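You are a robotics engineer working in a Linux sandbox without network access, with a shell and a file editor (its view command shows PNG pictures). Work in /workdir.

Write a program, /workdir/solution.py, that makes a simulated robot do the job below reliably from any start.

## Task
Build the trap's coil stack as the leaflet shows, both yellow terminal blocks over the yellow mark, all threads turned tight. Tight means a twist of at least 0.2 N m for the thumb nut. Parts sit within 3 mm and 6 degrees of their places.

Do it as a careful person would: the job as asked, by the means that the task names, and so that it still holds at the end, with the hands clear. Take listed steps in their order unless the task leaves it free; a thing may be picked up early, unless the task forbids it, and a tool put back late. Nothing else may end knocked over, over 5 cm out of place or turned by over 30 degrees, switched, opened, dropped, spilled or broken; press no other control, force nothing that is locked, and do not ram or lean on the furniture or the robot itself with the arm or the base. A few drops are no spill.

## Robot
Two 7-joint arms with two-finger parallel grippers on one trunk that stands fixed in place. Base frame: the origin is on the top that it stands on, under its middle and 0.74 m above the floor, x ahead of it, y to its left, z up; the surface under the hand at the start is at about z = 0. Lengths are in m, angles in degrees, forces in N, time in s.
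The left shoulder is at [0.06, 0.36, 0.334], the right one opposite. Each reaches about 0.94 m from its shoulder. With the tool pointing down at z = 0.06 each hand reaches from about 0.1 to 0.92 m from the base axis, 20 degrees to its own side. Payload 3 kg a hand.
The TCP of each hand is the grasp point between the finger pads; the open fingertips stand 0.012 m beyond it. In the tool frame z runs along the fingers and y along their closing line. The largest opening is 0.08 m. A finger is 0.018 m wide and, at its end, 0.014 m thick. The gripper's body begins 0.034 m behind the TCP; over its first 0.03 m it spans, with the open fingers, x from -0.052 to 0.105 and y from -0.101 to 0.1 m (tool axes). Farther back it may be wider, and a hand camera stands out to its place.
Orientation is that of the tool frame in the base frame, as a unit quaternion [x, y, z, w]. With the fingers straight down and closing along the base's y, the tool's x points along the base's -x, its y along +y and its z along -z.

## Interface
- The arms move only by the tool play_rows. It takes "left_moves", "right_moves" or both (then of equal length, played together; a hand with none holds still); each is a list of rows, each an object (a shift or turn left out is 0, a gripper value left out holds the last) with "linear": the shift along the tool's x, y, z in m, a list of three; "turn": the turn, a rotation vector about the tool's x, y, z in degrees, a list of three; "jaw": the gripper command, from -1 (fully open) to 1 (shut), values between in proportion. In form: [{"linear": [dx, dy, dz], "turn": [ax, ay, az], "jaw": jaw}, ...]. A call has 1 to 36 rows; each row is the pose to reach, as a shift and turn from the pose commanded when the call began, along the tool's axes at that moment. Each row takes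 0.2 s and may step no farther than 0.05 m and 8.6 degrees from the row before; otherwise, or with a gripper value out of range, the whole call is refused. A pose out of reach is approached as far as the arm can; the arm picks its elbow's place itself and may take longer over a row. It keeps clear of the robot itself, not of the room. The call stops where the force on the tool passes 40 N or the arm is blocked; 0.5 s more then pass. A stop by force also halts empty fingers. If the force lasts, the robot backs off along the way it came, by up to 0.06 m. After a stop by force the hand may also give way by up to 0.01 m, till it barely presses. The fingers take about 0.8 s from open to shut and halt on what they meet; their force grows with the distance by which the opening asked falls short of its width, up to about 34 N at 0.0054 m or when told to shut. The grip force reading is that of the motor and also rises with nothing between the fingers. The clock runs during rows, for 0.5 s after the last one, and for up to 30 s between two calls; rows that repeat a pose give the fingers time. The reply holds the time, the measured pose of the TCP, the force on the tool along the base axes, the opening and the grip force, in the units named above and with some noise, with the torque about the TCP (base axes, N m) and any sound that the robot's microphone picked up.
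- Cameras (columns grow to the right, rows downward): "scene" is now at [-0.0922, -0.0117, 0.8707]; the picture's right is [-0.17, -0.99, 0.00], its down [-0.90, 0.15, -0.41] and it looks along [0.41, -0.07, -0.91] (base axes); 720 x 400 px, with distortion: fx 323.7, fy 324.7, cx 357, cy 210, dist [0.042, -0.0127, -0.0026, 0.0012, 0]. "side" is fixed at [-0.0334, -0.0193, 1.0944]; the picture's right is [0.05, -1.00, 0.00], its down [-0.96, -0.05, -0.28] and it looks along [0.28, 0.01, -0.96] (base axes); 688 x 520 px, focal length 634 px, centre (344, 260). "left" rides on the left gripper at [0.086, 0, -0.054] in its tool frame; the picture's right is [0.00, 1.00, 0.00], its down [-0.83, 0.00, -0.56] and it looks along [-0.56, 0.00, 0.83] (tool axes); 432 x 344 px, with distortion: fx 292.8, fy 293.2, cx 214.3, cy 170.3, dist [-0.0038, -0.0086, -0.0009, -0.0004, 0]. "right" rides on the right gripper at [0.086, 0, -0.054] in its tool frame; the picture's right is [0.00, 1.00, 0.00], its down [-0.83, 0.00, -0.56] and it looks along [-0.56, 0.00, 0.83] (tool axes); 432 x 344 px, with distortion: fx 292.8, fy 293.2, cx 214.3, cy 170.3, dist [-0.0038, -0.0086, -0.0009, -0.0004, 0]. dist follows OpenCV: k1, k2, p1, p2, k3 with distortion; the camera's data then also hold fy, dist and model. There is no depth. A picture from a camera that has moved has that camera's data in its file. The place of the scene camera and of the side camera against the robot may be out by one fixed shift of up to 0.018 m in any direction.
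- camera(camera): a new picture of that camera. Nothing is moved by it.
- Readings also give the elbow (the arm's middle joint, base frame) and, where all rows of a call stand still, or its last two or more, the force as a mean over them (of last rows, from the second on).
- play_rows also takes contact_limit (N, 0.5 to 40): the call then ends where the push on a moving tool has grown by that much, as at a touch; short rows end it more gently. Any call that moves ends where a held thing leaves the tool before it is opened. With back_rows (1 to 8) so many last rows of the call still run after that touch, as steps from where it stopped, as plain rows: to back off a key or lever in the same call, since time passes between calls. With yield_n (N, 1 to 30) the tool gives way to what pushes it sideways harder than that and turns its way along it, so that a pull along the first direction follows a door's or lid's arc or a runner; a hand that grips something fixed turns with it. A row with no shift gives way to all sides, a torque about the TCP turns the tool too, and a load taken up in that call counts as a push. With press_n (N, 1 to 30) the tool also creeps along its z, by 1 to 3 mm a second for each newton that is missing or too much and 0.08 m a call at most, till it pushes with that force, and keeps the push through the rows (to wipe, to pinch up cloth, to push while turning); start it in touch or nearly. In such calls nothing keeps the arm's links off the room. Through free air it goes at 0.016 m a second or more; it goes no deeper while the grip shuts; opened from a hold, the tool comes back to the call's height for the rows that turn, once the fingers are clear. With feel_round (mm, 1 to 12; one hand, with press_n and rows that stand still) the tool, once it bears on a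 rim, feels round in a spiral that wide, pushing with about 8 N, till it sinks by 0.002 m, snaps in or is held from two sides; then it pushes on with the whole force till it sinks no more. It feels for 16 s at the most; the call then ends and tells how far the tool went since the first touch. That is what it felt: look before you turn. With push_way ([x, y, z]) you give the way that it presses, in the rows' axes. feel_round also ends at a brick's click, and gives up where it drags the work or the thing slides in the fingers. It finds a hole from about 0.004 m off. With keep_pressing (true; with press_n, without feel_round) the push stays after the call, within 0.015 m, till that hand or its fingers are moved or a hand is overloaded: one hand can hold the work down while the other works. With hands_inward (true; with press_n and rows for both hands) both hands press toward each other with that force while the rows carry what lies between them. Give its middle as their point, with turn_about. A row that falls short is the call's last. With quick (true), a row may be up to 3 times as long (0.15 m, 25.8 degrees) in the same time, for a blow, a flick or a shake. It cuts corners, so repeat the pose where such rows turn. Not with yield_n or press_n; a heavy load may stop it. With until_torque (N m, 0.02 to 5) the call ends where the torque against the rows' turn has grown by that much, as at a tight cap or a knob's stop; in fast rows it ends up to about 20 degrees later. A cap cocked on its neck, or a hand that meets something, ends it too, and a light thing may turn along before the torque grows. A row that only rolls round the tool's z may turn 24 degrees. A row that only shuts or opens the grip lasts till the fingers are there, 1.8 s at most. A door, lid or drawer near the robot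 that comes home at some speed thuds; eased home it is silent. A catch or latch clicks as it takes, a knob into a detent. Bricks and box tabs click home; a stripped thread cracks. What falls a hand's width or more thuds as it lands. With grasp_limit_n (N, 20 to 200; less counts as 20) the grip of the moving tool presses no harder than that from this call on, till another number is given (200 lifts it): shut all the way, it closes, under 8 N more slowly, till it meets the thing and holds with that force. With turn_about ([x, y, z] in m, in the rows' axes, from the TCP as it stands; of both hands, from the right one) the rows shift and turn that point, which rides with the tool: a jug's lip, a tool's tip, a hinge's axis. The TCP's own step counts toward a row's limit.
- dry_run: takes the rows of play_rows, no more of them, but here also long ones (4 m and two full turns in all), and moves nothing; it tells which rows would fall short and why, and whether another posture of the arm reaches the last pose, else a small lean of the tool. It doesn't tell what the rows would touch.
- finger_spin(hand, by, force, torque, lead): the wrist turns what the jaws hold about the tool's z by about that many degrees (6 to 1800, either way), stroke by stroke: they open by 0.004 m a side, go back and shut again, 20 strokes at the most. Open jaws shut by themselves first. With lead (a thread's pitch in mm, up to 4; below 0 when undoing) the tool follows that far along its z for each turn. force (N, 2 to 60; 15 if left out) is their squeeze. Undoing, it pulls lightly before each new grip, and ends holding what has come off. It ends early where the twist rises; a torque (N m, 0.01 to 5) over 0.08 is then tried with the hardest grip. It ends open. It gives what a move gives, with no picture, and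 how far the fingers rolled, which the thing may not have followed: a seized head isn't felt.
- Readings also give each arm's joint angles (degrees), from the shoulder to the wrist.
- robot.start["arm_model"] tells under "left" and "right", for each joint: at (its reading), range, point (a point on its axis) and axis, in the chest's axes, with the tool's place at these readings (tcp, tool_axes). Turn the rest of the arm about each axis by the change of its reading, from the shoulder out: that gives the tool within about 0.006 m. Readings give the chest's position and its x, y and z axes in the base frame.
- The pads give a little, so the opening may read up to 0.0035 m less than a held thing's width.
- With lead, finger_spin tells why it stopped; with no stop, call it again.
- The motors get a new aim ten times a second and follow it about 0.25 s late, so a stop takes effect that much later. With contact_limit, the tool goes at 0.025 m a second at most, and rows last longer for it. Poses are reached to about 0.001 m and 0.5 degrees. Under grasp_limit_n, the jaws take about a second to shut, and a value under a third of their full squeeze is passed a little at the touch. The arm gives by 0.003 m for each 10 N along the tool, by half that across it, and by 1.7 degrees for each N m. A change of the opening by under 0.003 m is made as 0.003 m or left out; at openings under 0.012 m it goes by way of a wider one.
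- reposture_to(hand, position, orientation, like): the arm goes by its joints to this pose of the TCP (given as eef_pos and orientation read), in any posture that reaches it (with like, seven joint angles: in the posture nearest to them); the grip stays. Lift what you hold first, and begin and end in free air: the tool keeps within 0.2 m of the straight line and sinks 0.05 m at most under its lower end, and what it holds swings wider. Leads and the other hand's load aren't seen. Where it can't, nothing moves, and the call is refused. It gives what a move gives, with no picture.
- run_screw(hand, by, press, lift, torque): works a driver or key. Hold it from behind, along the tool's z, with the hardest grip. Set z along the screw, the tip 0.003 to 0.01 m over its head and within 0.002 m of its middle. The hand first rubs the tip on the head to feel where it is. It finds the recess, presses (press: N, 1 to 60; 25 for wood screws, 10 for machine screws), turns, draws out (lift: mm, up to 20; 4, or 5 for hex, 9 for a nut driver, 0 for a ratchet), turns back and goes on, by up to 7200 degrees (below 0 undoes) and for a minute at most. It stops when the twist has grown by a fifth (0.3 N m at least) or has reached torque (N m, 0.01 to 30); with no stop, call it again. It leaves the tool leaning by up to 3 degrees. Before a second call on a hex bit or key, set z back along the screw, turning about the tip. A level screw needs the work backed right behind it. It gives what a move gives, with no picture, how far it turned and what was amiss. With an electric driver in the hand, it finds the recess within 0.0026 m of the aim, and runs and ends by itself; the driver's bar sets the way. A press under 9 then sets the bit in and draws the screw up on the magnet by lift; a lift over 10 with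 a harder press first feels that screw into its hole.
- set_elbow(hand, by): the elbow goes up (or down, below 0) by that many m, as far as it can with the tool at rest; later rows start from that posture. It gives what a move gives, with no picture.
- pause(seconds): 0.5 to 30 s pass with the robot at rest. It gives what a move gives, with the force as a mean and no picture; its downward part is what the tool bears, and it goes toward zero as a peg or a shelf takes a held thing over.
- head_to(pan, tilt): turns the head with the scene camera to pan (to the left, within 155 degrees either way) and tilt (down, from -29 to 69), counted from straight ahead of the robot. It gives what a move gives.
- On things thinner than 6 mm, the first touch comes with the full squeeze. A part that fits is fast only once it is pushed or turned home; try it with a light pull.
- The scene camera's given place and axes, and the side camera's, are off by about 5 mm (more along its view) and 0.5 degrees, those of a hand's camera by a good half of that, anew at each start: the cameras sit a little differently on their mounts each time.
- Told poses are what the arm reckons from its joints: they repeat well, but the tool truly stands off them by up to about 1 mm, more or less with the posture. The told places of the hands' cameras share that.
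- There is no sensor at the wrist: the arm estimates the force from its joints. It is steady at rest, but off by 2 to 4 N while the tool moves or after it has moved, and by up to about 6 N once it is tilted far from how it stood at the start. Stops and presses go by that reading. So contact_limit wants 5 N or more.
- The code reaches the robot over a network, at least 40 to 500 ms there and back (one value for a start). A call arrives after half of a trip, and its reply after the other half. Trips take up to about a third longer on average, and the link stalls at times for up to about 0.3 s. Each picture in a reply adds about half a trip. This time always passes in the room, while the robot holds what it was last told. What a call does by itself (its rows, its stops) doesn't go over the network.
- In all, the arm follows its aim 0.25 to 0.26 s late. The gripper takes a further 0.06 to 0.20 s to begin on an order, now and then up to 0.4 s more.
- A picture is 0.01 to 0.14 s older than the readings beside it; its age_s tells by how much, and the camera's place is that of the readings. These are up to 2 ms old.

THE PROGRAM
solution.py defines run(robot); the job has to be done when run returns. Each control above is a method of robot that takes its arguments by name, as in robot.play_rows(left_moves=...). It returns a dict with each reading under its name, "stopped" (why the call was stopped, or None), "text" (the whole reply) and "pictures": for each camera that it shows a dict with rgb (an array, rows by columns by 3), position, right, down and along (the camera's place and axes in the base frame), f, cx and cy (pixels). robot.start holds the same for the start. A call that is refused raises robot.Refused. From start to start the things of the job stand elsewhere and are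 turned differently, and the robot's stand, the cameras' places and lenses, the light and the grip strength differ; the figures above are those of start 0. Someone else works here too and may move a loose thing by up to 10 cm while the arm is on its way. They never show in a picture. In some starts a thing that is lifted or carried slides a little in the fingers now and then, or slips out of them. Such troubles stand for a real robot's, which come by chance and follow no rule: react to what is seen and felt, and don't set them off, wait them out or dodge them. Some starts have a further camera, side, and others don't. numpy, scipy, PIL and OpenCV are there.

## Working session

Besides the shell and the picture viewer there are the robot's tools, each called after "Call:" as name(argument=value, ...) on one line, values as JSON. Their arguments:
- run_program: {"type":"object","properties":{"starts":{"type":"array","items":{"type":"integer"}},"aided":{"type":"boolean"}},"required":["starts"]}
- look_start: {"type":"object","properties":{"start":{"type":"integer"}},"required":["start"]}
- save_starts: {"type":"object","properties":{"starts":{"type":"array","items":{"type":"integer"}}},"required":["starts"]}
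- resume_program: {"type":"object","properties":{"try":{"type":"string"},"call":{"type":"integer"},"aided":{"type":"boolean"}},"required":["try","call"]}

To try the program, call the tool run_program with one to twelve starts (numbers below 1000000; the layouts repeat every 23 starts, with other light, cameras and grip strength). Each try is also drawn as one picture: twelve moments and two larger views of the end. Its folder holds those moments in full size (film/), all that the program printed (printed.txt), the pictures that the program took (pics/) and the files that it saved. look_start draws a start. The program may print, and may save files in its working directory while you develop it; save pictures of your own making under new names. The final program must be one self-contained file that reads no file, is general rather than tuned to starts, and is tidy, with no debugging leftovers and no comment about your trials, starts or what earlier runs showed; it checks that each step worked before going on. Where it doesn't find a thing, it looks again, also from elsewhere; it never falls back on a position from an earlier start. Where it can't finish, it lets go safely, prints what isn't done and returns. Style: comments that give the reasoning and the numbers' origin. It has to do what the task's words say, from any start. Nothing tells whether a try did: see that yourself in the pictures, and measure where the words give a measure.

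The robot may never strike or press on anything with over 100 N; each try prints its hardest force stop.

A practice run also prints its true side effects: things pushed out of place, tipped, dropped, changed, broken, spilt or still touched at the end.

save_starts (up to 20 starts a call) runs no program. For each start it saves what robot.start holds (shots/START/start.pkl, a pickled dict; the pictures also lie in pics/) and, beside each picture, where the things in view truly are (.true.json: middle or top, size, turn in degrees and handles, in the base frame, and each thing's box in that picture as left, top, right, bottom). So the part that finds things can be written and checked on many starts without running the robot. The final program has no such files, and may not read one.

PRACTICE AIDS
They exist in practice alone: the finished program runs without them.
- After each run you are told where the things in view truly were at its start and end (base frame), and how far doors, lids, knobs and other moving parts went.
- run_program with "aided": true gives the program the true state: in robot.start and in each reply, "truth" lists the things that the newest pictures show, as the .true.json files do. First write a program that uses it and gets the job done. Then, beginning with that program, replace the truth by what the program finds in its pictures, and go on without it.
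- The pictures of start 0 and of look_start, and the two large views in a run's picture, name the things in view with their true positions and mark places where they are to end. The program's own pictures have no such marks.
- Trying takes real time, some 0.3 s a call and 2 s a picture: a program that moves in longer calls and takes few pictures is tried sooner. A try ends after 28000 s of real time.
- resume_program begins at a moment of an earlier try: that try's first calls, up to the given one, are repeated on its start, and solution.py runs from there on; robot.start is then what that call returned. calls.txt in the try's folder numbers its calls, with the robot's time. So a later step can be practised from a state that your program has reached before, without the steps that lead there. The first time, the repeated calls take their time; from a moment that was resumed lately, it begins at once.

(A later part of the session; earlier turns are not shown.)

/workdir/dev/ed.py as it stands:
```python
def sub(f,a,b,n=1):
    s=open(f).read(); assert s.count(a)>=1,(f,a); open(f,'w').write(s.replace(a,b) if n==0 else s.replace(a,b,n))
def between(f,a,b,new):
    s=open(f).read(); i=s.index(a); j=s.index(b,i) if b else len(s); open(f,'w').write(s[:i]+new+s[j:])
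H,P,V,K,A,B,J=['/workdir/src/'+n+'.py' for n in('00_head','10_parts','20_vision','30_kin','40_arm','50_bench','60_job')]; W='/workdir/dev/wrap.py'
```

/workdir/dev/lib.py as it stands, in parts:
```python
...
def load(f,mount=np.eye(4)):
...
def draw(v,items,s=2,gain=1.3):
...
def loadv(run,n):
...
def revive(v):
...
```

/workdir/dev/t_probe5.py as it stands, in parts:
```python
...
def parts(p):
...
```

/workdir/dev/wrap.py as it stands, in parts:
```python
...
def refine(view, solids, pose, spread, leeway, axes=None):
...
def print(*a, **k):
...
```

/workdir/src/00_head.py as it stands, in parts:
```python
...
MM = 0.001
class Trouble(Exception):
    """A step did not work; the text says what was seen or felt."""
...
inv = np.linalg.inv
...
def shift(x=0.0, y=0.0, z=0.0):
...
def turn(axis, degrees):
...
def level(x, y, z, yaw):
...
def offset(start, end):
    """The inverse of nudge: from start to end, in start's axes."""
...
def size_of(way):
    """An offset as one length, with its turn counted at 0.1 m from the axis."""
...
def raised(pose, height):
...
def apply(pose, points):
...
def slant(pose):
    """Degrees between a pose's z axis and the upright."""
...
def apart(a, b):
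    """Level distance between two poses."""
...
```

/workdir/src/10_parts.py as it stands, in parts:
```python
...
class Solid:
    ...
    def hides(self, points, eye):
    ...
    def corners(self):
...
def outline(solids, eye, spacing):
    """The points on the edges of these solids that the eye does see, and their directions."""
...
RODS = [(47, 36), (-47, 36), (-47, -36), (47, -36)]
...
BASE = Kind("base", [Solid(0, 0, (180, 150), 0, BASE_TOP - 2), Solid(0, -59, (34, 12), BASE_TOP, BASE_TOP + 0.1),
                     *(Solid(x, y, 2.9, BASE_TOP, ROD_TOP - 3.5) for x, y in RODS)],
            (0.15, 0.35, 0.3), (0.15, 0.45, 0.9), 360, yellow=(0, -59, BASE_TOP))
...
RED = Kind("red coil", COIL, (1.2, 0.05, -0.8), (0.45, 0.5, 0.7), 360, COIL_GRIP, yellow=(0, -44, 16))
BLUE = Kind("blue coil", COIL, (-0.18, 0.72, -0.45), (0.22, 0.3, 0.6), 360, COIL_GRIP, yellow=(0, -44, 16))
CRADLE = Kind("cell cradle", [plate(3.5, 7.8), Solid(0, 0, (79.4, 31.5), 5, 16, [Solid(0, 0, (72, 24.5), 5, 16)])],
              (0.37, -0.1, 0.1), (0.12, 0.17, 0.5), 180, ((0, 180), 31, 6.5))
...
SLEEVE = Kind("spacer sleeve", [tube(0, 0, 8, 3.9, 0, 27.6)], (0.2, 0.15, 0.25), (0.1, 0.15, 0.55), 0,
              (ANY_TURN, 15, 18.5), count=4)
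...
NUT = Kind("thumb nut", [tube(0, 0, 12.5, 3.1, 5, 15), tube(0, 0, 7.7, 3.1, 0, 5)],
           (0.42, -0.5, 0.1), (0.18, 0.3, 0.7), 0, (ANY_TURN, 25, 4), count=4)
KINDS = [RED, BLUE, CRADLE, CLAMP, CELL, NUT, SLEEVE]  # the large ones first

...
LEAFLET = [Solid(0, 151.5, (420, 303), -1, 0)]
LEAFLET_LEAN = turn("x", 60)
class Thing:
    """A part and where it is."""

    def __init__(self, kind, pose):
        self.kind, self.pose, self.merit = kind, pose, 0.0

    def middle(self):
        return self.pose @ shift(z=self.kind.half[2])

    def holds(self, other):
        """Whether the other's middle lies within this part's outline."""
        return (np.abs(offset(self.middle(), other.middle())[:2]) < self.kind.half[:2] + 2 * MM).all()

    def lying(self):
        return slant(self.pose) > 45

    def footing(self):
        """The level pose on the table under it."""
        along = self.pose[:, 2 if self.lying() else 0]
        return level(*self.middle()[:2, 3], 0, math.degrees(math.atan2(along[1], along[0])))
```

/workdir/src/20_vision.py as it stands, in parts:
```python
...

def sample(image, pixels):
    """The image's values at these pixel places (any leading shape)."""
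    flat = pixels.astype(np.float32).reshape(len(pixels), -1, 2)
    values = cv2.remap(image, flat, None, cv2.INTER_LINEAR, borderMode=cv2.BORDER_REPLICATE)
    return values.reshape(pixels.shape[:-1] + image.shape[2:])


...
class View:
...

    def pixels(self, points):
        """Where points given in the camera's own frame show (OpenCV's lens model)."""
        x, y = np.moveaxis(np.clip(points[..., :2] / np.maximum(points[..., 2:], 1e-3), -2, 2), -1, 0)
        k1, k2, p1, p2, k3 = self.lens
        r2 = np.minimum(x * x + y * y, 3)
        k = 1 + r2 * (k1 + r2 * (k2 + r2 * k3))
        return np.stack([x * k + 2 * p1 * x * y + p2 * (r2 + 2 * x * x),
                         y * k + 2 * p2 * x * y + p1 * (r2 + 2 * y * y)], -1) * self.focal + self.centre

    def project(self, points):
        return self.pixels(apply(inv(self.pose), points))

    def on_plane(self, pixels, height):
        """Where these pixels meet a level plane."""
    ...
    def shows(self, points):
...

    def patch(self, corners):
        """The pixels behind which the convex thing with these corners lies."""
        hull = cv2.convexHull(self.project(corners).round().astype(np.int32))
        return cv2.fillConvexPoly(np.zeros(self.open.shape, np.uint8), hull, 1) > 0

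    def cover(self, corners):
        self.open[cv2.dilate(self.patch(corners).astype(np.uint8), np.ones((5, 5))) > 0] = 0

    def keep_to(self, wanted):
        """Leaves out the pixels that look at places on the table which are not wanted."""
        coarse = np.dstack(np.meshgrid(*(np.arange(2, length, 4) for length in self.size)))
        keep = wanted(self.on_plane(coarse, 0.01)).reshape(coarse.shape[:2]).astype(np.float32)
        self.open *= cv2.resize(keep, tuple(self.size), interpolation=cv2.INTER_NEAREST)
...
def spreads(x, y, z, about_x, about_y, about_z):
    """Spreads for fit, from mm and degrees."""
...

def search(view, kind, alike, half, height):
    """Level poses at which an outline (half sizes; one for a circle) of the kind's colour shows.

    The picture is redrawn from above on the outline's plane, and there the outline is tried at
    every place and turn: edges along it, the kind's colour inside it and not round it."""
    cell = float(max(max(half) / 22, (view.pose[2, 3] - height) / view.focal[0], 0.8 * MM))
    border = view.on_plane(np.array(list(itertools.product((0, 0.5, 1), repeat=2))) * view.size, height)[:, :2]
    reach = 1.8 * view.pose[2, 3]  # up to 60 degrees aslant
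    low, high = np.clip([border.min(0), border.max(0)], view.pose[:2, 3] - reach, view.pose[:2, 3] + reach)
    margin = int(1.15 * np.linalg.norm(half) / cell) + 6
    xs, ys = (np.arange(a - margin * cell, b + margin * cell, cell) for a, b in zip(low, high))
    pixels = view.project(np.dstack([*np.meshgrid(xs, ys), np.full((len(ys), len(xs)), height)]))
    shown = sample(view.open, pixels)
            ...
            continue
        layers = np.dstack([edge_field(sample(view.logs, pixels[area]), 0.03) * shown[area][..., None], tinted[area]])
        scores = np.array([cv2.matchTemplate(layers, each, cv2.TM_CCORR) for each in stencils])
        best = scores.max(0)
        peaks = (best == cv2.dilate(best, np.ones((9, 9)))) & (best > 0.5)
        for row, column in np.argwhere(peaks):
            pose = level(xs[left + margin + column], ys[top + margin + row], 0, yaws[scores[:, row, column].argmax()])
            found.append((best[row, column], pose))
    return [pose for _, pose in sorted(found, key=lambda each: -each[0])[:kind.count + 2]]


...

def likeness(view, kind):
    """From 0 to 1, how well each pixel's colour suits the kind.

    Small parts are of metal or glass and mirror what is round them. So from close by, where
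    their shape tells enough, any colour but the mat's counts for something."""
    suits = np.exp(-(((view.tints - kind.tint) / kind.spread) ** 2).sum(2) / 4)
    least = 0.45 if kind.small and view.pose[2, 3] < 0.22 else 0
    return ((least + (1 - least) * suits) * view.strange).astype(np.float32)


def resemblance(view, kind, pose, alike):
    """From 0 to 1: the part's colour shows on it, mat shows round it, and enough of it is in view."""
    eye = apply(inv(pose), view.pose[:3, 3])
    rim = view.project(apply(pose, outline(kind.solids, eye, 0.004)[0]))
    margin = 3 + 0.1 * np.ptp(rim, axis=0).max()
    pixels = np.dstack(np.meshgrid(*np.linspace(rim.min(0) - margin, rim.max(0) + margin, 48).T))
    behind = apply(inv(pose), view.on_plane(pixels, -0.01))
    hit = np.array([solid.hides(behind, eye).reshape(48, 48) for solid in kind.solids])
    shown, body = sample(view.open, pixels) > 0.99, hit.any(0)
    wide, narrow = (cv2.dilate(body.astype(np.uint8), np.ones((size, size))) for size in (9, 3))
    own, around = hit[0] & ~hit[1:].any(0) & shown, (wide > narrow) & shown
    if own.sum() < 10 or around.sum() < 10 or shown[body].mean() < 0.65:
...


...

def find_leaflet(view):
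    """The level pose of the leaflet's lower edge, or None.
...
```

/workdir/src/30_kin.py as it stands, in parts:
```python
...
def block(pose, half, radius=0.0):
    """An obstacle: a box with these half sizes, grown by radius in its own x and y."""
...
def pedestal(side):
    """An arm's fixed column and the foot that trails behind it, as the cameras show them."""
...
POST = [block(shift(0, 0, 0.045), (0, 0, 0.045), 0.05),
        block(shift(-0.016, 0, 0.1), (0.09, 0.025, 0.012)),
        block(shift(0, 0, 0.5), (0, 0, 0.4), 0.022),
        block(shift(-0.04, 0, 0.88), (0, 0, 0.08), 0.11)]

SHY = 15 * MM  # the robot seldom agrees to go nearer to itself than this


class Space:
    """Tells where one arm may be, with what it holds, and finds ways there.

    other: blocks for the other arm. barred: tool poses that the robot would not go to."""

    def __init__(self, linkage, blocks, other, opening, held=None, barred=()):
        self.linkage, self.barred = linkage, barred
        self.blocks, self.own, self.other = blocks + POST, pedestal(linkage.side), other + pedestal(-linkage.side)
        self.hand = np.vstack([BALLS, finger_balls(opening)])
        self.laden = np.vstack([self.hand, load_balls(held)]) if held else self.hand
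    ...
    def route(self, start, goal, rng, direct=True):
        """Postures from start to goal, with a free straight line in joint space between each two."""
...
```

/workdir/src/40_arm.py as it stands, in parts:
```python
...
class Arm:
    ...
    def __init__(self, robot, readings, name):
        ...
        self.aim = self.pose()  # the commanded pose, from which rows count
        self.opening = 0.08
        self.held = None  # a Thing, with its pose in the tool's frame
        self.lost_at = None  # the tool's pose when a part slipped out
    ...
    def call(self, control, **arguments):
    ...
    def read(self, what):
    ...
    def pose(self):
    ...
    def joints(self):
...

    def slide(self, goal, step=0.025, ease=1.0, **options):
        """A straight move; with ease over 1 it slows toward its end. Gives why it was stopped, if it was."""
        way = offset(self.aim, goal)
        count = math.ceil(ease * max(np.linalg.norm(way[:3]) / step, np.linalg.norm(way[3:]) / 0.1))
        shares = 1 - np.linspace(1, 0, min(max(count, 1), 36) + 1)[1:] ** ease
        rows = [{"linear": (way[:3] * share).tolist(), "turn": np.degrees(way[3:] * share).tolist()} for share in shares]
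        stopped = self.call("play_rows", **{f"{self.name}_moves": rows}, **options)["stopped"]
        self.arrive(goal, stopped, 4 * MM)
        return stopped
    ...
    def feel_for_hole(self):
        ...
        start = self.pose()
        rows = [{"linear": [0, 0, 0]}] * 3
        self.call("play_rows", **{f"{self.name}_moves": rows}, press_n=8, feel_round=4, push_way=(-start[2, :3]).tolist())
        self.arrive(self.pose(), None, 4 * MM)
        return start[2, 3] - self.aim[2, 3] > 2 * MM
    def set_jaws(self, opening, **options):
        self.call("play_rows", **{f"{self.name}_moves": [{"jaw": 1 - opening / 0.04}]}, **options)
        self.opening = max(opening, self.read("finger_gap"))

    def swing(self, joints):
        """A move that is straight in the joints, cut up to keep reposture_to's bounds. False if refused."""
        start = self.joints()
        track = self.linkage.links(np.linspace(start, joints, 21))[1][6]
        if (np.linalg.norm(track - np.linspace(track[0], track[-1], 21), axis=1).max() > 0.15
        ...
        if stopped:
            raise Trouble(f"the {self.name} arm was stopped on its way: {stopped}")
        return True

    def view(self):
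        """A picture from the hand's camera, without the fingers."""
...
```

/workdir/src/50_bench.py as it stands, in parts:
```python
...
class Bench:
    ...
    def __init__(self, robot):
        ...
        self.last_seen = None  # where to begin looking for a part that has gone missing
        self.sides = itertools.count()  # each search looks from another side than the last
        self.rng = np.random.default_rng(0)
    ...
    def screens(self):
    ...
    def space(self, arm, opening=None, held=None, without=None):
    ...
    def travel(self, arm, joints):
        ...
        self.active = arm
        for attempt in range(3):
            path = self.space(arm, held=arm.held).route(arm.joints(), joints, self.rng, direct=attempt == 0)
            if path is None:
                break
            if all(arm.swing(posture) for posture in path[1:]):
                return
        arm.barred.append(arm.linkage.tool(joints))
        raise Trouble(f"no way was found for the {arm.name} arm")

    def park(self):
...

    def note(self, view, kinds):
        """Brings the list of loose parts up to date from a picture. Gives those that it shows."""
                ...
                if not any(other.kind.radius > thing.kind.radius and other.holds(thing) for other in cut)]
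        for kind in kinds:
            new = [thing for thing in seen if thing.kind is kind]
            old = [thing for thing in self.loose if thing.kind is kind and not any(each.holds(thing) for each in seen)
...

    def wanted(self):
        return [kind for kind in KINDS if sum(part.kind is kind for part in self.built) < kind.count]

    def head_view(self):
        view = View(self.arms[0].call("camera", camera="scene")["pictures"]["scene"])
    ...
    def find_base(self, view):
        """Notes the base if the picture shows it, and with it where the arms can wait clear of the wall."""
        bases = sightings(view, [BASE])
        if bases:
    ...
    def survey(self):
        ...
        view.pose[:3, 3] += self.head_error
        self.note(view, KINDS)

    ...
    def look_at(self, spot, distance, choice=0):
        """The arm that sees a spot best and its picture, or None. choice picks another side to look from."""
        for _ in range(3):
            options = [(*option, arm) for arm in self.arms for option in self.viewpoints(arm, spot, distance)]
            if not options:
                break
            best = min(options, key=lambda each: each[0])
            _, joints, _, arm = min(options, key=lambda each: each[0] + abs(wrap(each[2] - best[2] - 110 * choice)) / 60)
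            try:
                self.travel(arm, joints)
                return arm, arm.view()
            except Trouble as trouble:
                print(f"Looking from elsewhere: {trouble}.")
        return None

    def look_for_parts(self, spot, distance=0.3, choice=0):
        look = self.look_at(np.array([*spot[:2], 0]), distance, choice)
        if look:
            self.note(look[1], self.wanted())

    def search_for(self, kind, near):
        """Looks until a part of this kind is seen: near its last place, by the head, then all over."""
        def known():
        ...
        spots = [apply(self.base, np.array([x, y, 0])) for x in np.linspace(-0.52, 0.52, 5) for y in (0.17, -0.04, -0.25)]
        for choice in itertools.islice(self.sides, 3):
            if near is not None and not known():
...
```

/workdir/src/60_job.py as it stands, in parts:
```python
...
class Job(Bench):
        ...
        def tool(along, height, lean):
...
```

```bash
cd /workdir; cp -r src /tmp/src_before_016; cat > /tmp/e.py <<'E'
exec(open('/workdir/dev/ed.py').read())
# ---- vision
between(V,'    def pixels(self, points):','    def project(','''    def pixels(self, points):
        """Where points given in the camera's own frame show (OpenCV's lens model, kept to where it holds)."""
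        plain = points[..., :2] / np.maximum(points[..., 2:], NEAREST)
        x, y = np.moveaxis(np.clip(plain, -1.3, 1.3), -1, 0)
        k1, k2, p1, p2, k3 = self.lens
        r2 = x * x + y * y
        k = r2 * (k1 + r2 * (k2 + r2 * k3))
        bent = np.stack([x * k + 2 * p1 * x * y + p2 * (r2 + 2 * x * x),
                         y * k + 2 * p2 * x * y + p1 * (r2 + 2 * y * y)], -1)
        return (plain + bent) * self.focal + self.centre

''')
between(V,'    def patch(self, corners):','    def cover(','''    def patch(self, corners):
        """The pixels behind which the convex thing with these corners lies; it may reach past the camera."""
        points = apply(inv(self.pose), corners)
        front, back = points[points[:, 2] > NEAREST], points[points[:, 2] <= NEAREST]
        cuts = [a + (b - a) * (NEAREST - a[2]) / (b[2] - a[2]) for a in front for b in back]
        mask = np.zeros(self.open.shape, np.uint8)
        if len(front):
            hull = cv2.convexHull(self.pixels(np.vstack([front, *cuts])).round().astype(np.int32))
            cv2.fillConvexPoly(mask, hull, 1)
        return mask > 0

''')
sub(V,'def sample(image, pixels):','NEAREST = 0.01  # what is nearer to a camera than this is out of its view\n\n\ndef sample(image, pixels):')
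# ---- parts
sub(P,'''    def lying(self):
        return slant(self.pose) > 45

    def footing(self):
        """The level pose on the table under it."""
        along = self.pose[:, 2 if self.lying() else 0]
        return level(*self.middle()[:2, 3], 0, math.degrees(math.atan2(along[1], along[0])))
''','''    def upright(self):
        return slant(self.pose) < 45

    def lying(self):
        return 45 <= slant(self.pose) < 135

    def lowest(self):
        """The height of its lowest point."""
        up = np.abs(self.pose[2, :3])
        return min(apply(self.pose, solid.middle)[2] - solid.half[2] * up[2]
                   - (solid.half[0] * math.hypot(*up[:2]) if solid.round else solid.half[:2] @ up[:2])
                   for solid in self.kind.solids)

    def footing(self):
        """The level pose under its middle, with x along its length."""
        along = self.pose[:, 2 if self.lying() else 0]
        return level(*self.middle()[:2, 3], self.lowest(), math.degrees(math.atan2(along[1], along[0])))
''')
# ---- kinematics
sub(K,'''SHY = 15 * MM  # the robot seldom agrees to go nearer to itself than this
''','''SHY = 15 * MM  # the robot seldom agrees to go nearer to itself than this


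def keep_out(side):
    """Round each column's foot the robot keeps more room than it needs; dry_run gave the size."""
    return block(shift(0.069, 0.35 * side, 0.06), (0, 0, 0.06), 0.081)
''')
sub(K,'''        self.blocks, self.own, self.other = blocks + POST, pedestal(linkage.side), other + pedestal(-linkage.side)
''','''        self.blocks = blocks + POST
        self.own = pedestal(linkage.side) + [keep_out(linkage.side)]
        self.other = other + pedestal(-linkage.side) + [keep_out(-linkage.side)]
''')
# ---- arm
sub(A,'''    def slide(self, goal, step=0.025, ease=1.0, **options):
        """A straight move; with ease over 1 it slows toward its end. Gives why it was stopped, if it was."""
        way = offset(self.aim, goal)
        count = math.ceil(ease * max(np.linalg.norm(way[:3]) / step, np.linalg.norm(way[3:]) / 0.1))
        shares = 1 - np.linspace(1, 0, min(max(count, 1), 36) + 1)[1:] ** ease
        rows = [{"linear": (way[:3] * share).tolist(), "turn": np.degrees(way[3:] * share).tolist()} for share in shares]
        stopped = self.call("play_rows", **{f"{self.name}_moves": rows}, **options)["stopped"]
''','''    def moves(self, ways):
        """The argument of play_rows or dry_run for these offsets from the commanded pose."""
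        return {f"{self.name}_moves": [{"linear": way[:3].tolist(), "turn": np.degrees(way[3:]).tolist()}
                                       for way in ways]}

    def would_reach(self, poses):
        """Whether the robot agrees to go straight from pose to pose."""
        reply = self.robot.dry_run(**self.moves(offset(self.aim, pose) for pose in poses))
        return "fall short" not in reply["text"]

    def slide(self, goal, step=0.025, ease=1.0, **options):
        """A straight move; with ease over 1 it slows toward its end. Gives why it was stopped, if it was."""
        way = offset(self.aim, goal)
        count = math.ceil(ease * max(np.linalg.norm(way[:3]) / step, np.linalg.norm(way[3:]) / 0.1))
        shares = 1 - np.linspace(1, 0, min(max(count, 1), 36) + 1)[1:] ** ease
        stopped = self.call("play_rows", **self.moves(np.outer(shares, way)), **options)["stopped"]
''')
sub(A,'''        rows = [{"linear": [0, 0, 0]}] * 3
        self.call("play_rows", **{f"{self.name}_moves": rows}, press_n=8, feel_round=4, push_way=(-start[2, :3]).tolist())
''','''        self.call("play_rows", **self.moves(np.zeros((3, 6))), press_n=8, feel_round=4,
                  push_way=(-start[2, :3]).tolist())
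''')
sub(A,'''        self.opening = max(opening, self.read("finger_gap"))
''','''        self.opening, self.shut = max(opening, self.read("finger_gap")), opening == 0
''')
sub(A,"        self.opening = 0.08\n","        self.opening, self.shut = 0.08, False\n")
sub(A,'''        """A move that is straight in the joints, cut up to keep reposture_to's bounds. False if refused."""''',
'''        """A move that is straight in the joints, cut up to keep reposture_to's bounds.

        Gives False if the robot refused it, or took another posture than the one asked for."""''')
sub(A,'''            raise Trouble(f"the {self.name} arm was stopped on its way: {stopped}")
        return True
''','''            raise Trouble(f"the {self.name} arm was stopped on its way: {stopped}")
        return np.abs(self.joints() - joints).max() < 15
''')
# ---- bench
sub(B,'''        for attempt in range(3):
            path = self.space(arm, held=arm.held).route(arm.joints(), joints, self.rng, direct=attempt == 0)
            if path is None:
                break
            if all(arm.swing(posture) for posture in path[1:]):
                return
        arm.barred.append(arm.linkage.tool(joints))
''','''        goal = arm.linkage.tool(joints)
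        for attempt in range(4):
            path = self.space(arm, held=arm.held).route(arm.joints(), joints, self.rng, direct=attempt == 0)
            if path is None:
                break
            if all(arm.swing(posture) for posture in path[1:]) or size_of(offset(goal, arm.aim)) < 1 * MM:
                return
        arm.barred.append(goal)
''')
E
python /tmp/e.py; cat dev/t_sight.py | head -40; cat dev/t_regr.py; cat dev/truth.py; python -c "
import json,glob
f=sorted(glob.glob('/workdir/shots/0/pics/*scene*.true.json'))[0]; d=json.load(open(f)); print(json.dumps(d)[:1500])"
```

```text
exec(open('/workdir/dev/lib.py').read())
B=pickle.load(open('/workdir/dev/bases.pkl','rb'))
part=int(sys.argv[1]); cams=sys.argv[2].split(',')
import collections; stat=collections.Counter(); merits=collections.defaultdict(list)
def views():
  for s in sorted(int(d.split('/')[-1]) for d in glob.glob('/workdir/shots/*')):
    st=pickle.load(open(f'/workdir/shots/{s}/start.pkl','rb'))
    for h in cams:
        v=View(st['pictures'][h])
        if h!='scene':
          tool=frame(Rotation.from_quat(st[h+'_orientation']).as_matrix(),st[h+'_eef_pos'])
          for sd in (1,-1): v.cover(apply(tool,np.array([(x,sd*(.04+y),z) for x in(-.0105,.0105) for y,z in((0,.012),(.014,.012),(0,-.034),(.028,-.034))])))
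        yield s,f'{s}{h}',v
tt=[]
for k,(s,name,v) in enumerate(views()):
    if k%2!=part: continue
    T=truth(s); lf=[t for t in T if t['name']=='leaflet'][0]; F=level(*lf['centre'][:2],0,lf['yaw'])@shift(y=-.0965)
    v.cover(apply(F@LEAFLET_LEAN,LEAFLET[0].corners())); base=B[s%23]
    if 'scene' in name: base=sightings(v,[BASE])[0].pose
    v.cover(apply(base,np.vstack([x.corners() for x in BASE.solids])))
    v.keep_to(lambda P:(np.abs(apply(inv(F),P)[:,:2]-[0,-.22])<[.72,.41]).all(1))
    if v.open.mean()<.05: continue
    exp=[t for t in T if t['name'] in [k.name for k in KINDS] and v.shows(np.array([t['centre']])).all()]
    t0=time.time(); found=sightings(v,KINDS); tt.append(time.time()-t0); out=[]
    for x in found:
        m=[t for t in T if t['name']==x.kind.name and np.hypot(*(x.middle()[:2,3]-t['centre'][:2]))<.025 and not x.lying()]
        if m:
            if m[0] in exp: exp.remove(m[0])
            stat[x.kind.name,'ok']+=1; merits[x.kind.name].append(x.merit)
            if x.kind.period and abs(wrap(heading(x.pose)-m[0]['yaw'],x.kind.period))>5: out.append(('YAW',x.kind.name))
        else:
            near=min((np.hypot(*(x.middle()[:2,3]-t['centre'][:2]))-max(t['size'])/2,t['name']) for t in T if t['name']!='leaflet')
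            out.append(('F',x.kind.name,'lying' if x.lying() else '',round(float(x.merit),2),near[1] if near[0]<.02 else str(x.pose[:2,3].round(2)))); stat[x.kind.name,'false']+=1
    for t in exp: out.append(('MISS',t['name'])); stat[t['name'],'miss']+=1
    if out: print(name,out)
print(np.mean(tt),max(tt),sorted(stat.items())); print({k:np.percentile(v,[0,20,50]).round(2) for k,v in merits.items()})
from lib import *
import re
# replays every logged note() and reports what is missed or is false, against the layout's truth
bad=[]; merits=collections.defaultdict(list); t0=time.time()
for d in sorted(sum((glob.glob(f'/workdir/runs/{r}*') for r in sys.argv[1:]),[])):
    if not os.path.isdir(d): continue
    run=os.path.basename(d); lay=int(run.split('start')[1])%23; L=open(d+'/log.txt').read().split('\n'); T=[(t['name'],np.array(t['centre'])) for t in truth(lay)]
    cnt=collections.Counter(); done=[]
    for a,b in zip(L,L[1:]):
        m=re.search(r'#(\d+) camera (\w+)',a)
        if not(m and 'note' in b): continue
        n=int(m[1]); v=loadv(run,n); j=revive(v)
        if any(np.abs(v.pose-p).max()<.003 for p in done): continue
        done.append(v.pose.copy())
        old=list(j.loose); seen=j.note(v,j.wanted())
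        for t in seen:
            ok=any(k==t.kind.name and np.hypot(*(p[:2]-t.middle()[:2,3]))<.015 for k,p in T)
            if ok: merits[t.kind.name,'near' if v.pose[2,3]<.22 else 'far'].append(t.merit)
            else: print(run,n,'extra',t.kind.name,'L'*t.lying(),t.middle()[:2,3],round(t.merit,2))
        for t in old:
            if v.shows(apply(t.pose,t.kind.corners)).all() and np.linalg.norm(v.pose[:2,3]-t.pose[:2,3])<v.pose[2,3]*1.0 and not any(s.kind is t.kind and apart(s.middle(),t.middle())<.02 for s in seen) and any(k==t.kind.name and np.hypot(*(p[:2]-t.middle()[:2,3]))<.015 for k,p in T):
                print(run,n,'MISSED',t.kind.name,t.pose[:2,3],'camz',round(v.pose[2,3],2))
for k,m in sorted(merits.items()): print(k,len(m),np.percentile(m,[0,10,50,100]).round(2))
print(time.time()-t0)
import json,glob,numpy as np
def truth(layout):
    out=[]
    for d in glob.glob('/workdir/shots/*'):
        if int(d.split('/')[-1])%23!=layout%23: continue
        for f in glob.glob(d+'/pics/*.true.json'):
            for th in json.load(open(f))['things']:
                if not any(o['name']==th['name'] and np.linalg.norm(np.subtract(o['centre'],th['centre']))<.01 for o in out): out.append(th)
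    return out
{"time_s": 0.0, "things": [{"name": "red coil", "centre": [0.19, 0.079, 0.011], "size": [0.118, 0.096, 0.022], "yaw": 177.0, "tilt": 0, "foot_top_z": [0.0, 0.022], "box": [291, 236, 328, 281]}, {"name": "blue coil", "centre": [0.46, -0.211, 0.011], "size": [0.118, 0.096, 0.022], "yaw": -102.0, "tilt": 0, "foot_top_z": [0.0, 0.022], "box": [371, 146, 409, 175]}, {"name": "cell cradle", "centre": [0.396, 0.139, 0.008], "size": [0.118, 0.096, 0.016], "yaw": -87.0, "tilt": 0, "foot_top_z": [0.0, 0.016], "box": [260, 177, 303, 214]}, {"name": "glass cell", "centre": [0.329, 0.37, 0.011], "size": [0.07, 0.022, 0.022], "yaw": 140.0, "tilt": 0, "foot_top_z": [0.0, 0.022], "box": [187, 215, 213, 240]}, {"name": "clamp plate", "centre": [0.18, -0.159, 0.01], "size": [0.118, 0.096, 0.019], "yaw": -74.0, "tilt": 0, "foot_top_z": [0.0, 0.019], "box": [367, 224, 420, 272]}, {"name": "spacer sleeve", "centre": [0.113, 0.217, 0.014], "size": [0.016, 0.016, 0.028], "yaw": 60.0, "tilt": 0, "foot_top_z": [0.0, 0.028], "box": [254, 289, 263, 298]}, {"name": "spacer sleeve", "centre": [0.184, 0.161, 0.014], "size": [0.016, 0.016, 0.028], "yaw": -23.0, "tilt": 0, "foot_top_z": [0.0, 0.028], "box": [274, 259, 282, 267]}, {"name": "spacer sleeve", "centre": [0.452, 0.248, 0.014], "size": [0.016, 0.016, 0.028], "yaw": -130.0, "tilt": 0, "foot_top_z": [0.0, 0.028], "box": [239, 178, 247, 187]}, {"name": "spacer sleeve", "centre": [0.247, 0.258, 0.014], "size": [0.016, 0.016, 0.028], "yaw": -50.0, "til
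```

```bash
cd /workdir; cat > /tmp/e.py <<'E'
exec(open('/workdir/dev/ed.py').read())
sub(P,'''    """A part and where it is."""

    def __init__(self, kind, pose):
        self.kind, self.pose, self.merit = kind, pose, 0.0
''','''    """A part and where it is. Of a sighting, share tells how many edges fit and merit how sure it is."""

    def __init__(self, kind, pose, share=0.0, merit=0.0):
        self.kind, self.pose, self.share, self.merit = kind, pose, share, merit
''')
sub(P,'''KINDS = [RED''','''NUT.rests += [(shift(-0.01, 0, 0.0125) @ turn("y", 90), np.array([0.005, 0.0125]), 0.0125),
              (shift(z=0.015) @ turn("y", 180), np.array([0.0125]), 0.01)]
KINDS = [RED''')
between(V,'def resemblance(view, kind, pose, alike):','def find_leaflet(','''def resemblance(view, kind, pose, alike, amiss):
    """From 0 to 1: the part's colour shows on it, nothing amiss round it, and enough of it is in view."""
    eye = apply(inv(pose), view.pose[:3, 3])
    rim = view.project(apply(pose, outline(kind.solids, eye, 0.004)[0]))
    margin = 3 + 0.1 * np.ptp(rim, axis=0).max()
    pixels = np.dstack(np.meshgrid(*np.linspace(rim.min(0) - margin, rim.max(0) + margin, 48).T))
    behind = apply(inv(pose), view.on_plane(pixels, -0.03))
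    hit = np.array([solid.hides(behind, eye).reshape(48, 48) for solid in kind.solids])
    shown, body = sample(view.open, pixels) > 0.99, hit.any(0)
    wide, narrow = (cv2.dilate(body.astype(np.uint8), np.ones((size, size))) for size in (9, 3))
    own, around = hit[0] & ~hit[1:].any(0) & shown, (wide > narrow) & shown
    if own.sum() < 10 or around.sum() < 10 or shown[body].mean() < 0.65:
        return 0.0
    return sample(alike, pixels)[own].mean() * (1 - sample(amiss, pixels)[around].mean())


def best_fit(view, kind, starts, spread, leeways, axes=None):
    """The best of several fits, each from another pose or with another leeway."""
    return max((refine(view, kind.solids, start, spread, leeway, axes) for start in starts for leeway in leeways),
               key=lambda each: each[1])


def right_way_round(view, kind, pose):
    """An outline leaves two turns, and the yellow patch tells them apart. Gives None if it does not."""
    turns = [pose, pose @ turn("z", 180)]
    patch = (np.array(kind.yellow) + np.outer(range(-8, 9, 2), (1, 0, 0))) * MM
    spots = np.array([apply(each, patch) for each in turns])
    yellowness = np.median(-sample(view.tints, view.project(spots))[..., 1], 1)
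    yellowness[view.shows(spots).mean(1) < 0.7] = 0.25  # out of sight: between yes and no
    return turns[yellowness.argmax()] if abs(yellowness[0] - yellowness[1]) > 0.15 else None


def candidates(view, kind, toppled=False):
    """Where a part of this kind may lie on the table; with toppled, also on its side or its head."""
    alike = likeness(view, kind, lenient=kind.small and view.pose[2, 3] < 0.22)
    for rest, half, height in kind.rests if toppled else kind.rests[:1]:
        for footing in search(view, alike, half, height)[:kind.count + 2]:
            footing = right_way_round(view, kind, footing) if kind.yellow else footing
            if footing is not None:
                pose, share = best_fit(view, kind, [footing @ rest], spreads(4, 4, 0, 0, 0, 5 * (len(half) - 1)),
                                       [3 * MM] if kind.small else [3 * MM, 7 * MM], footing)
                # From aslant a toppled part looks much like a standing one, which is the likelier.
                odds = 1 if slant(rest) < 45 else 0.85
                yield Thing(kind, pose, share, odds * share * resemblance(view, kind, pose, alike, view.strange))


def perched(view, kind):
    """Where a dropped part may have come to rest on other things, at any height up to the rods' tips.

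    Its size in the picture tells how high it is. A long part may lean, so its fit starts from many leans."""
    alike = likeness(view, kind, lenient=False)
    leans = [turn("z", way) @ turn("x", lean) @ turn("z", -way)
             for lean, ways in ((0, 1), (11, 6), (24, 10)) for way in np.arange(ways) * 360 / ways]
    spread = spreads(10, 10, 12, *[8 if kind.period else 1] * 2, 5)
    for floor, (rest, half, height) in itertools.product((0.01, 0.04, 0.07, 0.1), kind.rests):
        for footing in search(view, alike, half, floor + height)[:4 if kind.small else 1]:
            footing = raised(footing, floor)
            starts = [footing @ lean @ rest for lean in (leans if kind.period else leans[:1])]
            pose, _ = best_fit(view, kind, starts, spread, [0.1 * kind.radius + 2 * MM], footing)
            pose = right_way_round(view, kind, pose) if kind.yellow else pose
            if pose is not None:
                pose, share = refine(view, kind.solids, pose, spread, 2.5 * MM, footing)
                if share > 0.5:
                    yield Thing(kind, pose, share, 0.75 * share * resemblance(view, kind, pose, alike, alike / 2))


def sightings(view, things, expected=()):
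    """Those candidates that are real. Where they overlap, plates win, and then merit.

    Odd light can spoil a part's colour, so where one is expected its edges are enough."""
    found, taken = [], np.zeros(view.open.shape, bool)
    for thing in sorted(things, key=lambda each: (each.kind.small and each.lowest() < 3 * MM, -each.merit)):
        due = any(each.kind is thing.kind and apart(each.pose, thing.pose) < 0.015 for each in expected)
        if thing.merit > 0.22 or due and thing.merit > 0.05 and thing.share > 0.6:
            patch = view.patch(apply(thing.pose, thing.kind.solids[0].corners()))
            if taken[patch].mean() < 0.25:
                found.append(thing)
                taken |= patch
    return found


''')
between(V,'def likeness(view, kind):','def resemblance(','''def likeness(view, kind, lenient):
    """From 0 to 1, how well each pixel's colour suits the kind.

    Small parts are of metal or glass and mirror what is round them. So from close by, where
    their shape tells enough, it pays to be lenient: any colour but the mat's counts for something."""
    suits = np.exp(-(((view.tints - kind.tint) / kind.spread) ** 2).sum(2) / 4)
    least = 0.45 if lenient else 0
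    return ((least + (1 - least) * suits) * view.strange).astype(np.float32)


''')
sub(V,'def search(view, kind, alike, half, height):\n    """Level poses at which an outline (half sizes; one for a circle) of the kind\'s colour shows.',
 'def search(view, alike, half, height):\n    """Level poses at which an outline (half sizes; one for a circle) of a part\'s colour shows, best first.')
sub(V,"the kind's colour inside it","the colour inside it")
sub(V,"key=lambda each: -each[0])[:kind.count + 2]]","key=lambda each: -each[0])]")
sub(B,'sightings(view, [BASE])','sightings(view, candidates(view, BASE))',0)
between(B,'    def note(self, view, kinds):','        for kind in kinds:\n            new =','''    def fallen(self, view):
        """Sightings of the kind that was dropped, on or against the base, the stack or other parts."""
        rods = [self.base @ shift(x * MM, y * MM) for x, y in RODS]
        if self.dropped is NUT:  # a nut counts as loose on its rod until it is tight
            rods = [self.base @ part.pose for part in self.built if part.kind is NUT]
        return [thing for thing in perched(view, self.dropped)
                if thing.lowest() > -4 * MM and all(apart(thing.middle(), rod) > 0.009 for rod in rods)
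                and (thing.lowest() > 3 * MM or thing.kind.period and slant(thing.pose) > 3)]

    def note(self, view):
        """Brings the list of loose parts up to date from a picture. Gives those that it shows."""
        kinds = [kind for kind in KINDS if sum(part.kind is kind for part in self.built) < kind.count]
        view.cover(apply(self.leaflet @ LEAFLET_LEAN, LEAFLET[0].corners() * [1.06, 1.04, 1]))
        view.keep_to(self.on_mat)
        close = view.pose[2, 3] < 0.42
        things = self.fallen(view) if self.dropped and close and view.open.any() else []
        for solid in BASE.solids + self.screens():
            view.cover(apply(self.base, solid.corners()))
        if view.open.any():
            things += [thing for kind in kinds for thing in candidates(view, kind, close or kind is SLEEVE)]
        # A piece of a part that is half out of sight can pass for a smaller part.
        cut = [thing for thing in self.loose if not view.shows(apply(thing.pose, thing.kind.corners)).all()]
        seen = [thing for thing in sightings(view, things, self.loose) if thing.lowest() > 3 * MM
                or not any(other.kind.radius > thing.kind.radius and other.holds(thing) for other in cut)]
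''')
between(B,'    def wanted(self):','    def head_view(','')
sub(B,'self.note(view, KINDS)','self.note(view)'); sub(B,', self.wanted())',')',0)
sub(B,'''        self.sides = itertools''','''        self.dropped = None  # the kind of a part that may have fallen anywhere
        self.sides = itertools''')
sub(B,'''        """Looks until a part of this kind is seen: near its last place, by the head, then all over."""''','''        """Looks for a part of this kind near its last place, by the head, then all over. Gives whether found."""''')
between(B,'        for choice in itertools.islice(self.sides, 3):','','''        for _ in range(3):
            for choice in itertools.islice(self.sides, 3 if self.dropped else 1):
                if near is not None and not known():
                    self.look_for_parts(near, 0.27, choice)
            if not known():
                self.park()
                self.note(self.head_view())
            todo = list(spots)
            while todo and not known():
                here = (self.active or self.arms[0]).pose()[:3, 3]
                self.look_for_parts(todo.pop(np.linalg.norm(todo - here, axis=1).argmin()), 0.36, choice)
            if known():
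                return True
        return False
''')
E
python /tmp/e.py; cat > /tmp/a.py <<'E'
exec(open('/workdir/dev/lib.py').read())
ims=[]
for run,n,k in (('013_start2',27,RED),('013_start3',70,CRADLE),('014_start1',142,BLUE),('014_start10',160,None),('014_start11',142,None),('014_start11',147,SLEEVE)):
    v=loadv(run,n); j=revive(v); j.dropped=k; t0=time.time(); s=j.note(v); print(run,n,round(time.time()-t0,1),[(t.kind.name,round(t.merit,2),round(t.share,2),round(slant(t.pose)),round(t.lowest()*1e3,1)) for t in s])
    ims.append(draw(v,[(t.kind.solids,t.pose) for t in s],s=1,gain=1.6))
cv2.imwrite('/tmp/m.png',np.vstack([np.hstack(ims[:3]),np.hstack(ims[3:])]))
E
python /tmp/a.py
```

```text
013_start2 27 8.8 [('red coil', np.float64(0.5), np.float64(0.88), 7, np.float64(-0.8)), ('spacer sleeve', np.float64(0.63), np.float64(1.0), 0, np.float64(-0.0)), ('spacer sleeve', np.float64(0.62), np.float64(0.88), 0, np.float64(-0.0))]
013_start3 70 5.4 [('cell cradle', np.float64(0.51), np.float64(0.89), 9, np.float64(0.7)), ('spacer sleeve', np.float64(0.65), np.float64(1.0), 0, np.float64(-0.0)), ('spacer sleeve', np.float64(0.51), np.float64(0.86), 0, np.float64(-0.0)), ('spacer sleeve', np.float64(0.48), np.float64(0.96), 0, np.float64(0.0)), ('spacer sleeve', np.float64(0.44), np.float64(0.93), 0, np.float64(-0.0))]
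014_start1 142 4.5 [('blue coil', np.float64(0.39), np.float64(0.89), 0, np.float64(-0.0)), ('thumb nut', np.float64(0.51), np.float64(0.95), 0, np.float64(-0.0)), ('thumb nut', np.float64(0.48), np.float64(0.88), 0, np.float64(-0.0))]
014_start10 160 0.9 [('clamp plate', np.float64(0.19), np.float64(0.61), 0, np.float64(0.0))]
014_start11 142 0.8 [('spacer sleeve', np.float64(0.44), np.float64(0.82), 0, np.float64(-0.0))]
014_start11 147 2.0 [('spacer sleeve', np.float64(0.31), np.float64(0.53), 90, np.float64(56.9)), ('spacer sleeve', np.float64(0.24), np.float64(0.88), 90, np.float64(99.4)), ('spacer sleeve', np.float64(0.47), np.float64(0.78), 0, np.float64(-0.0))]
```

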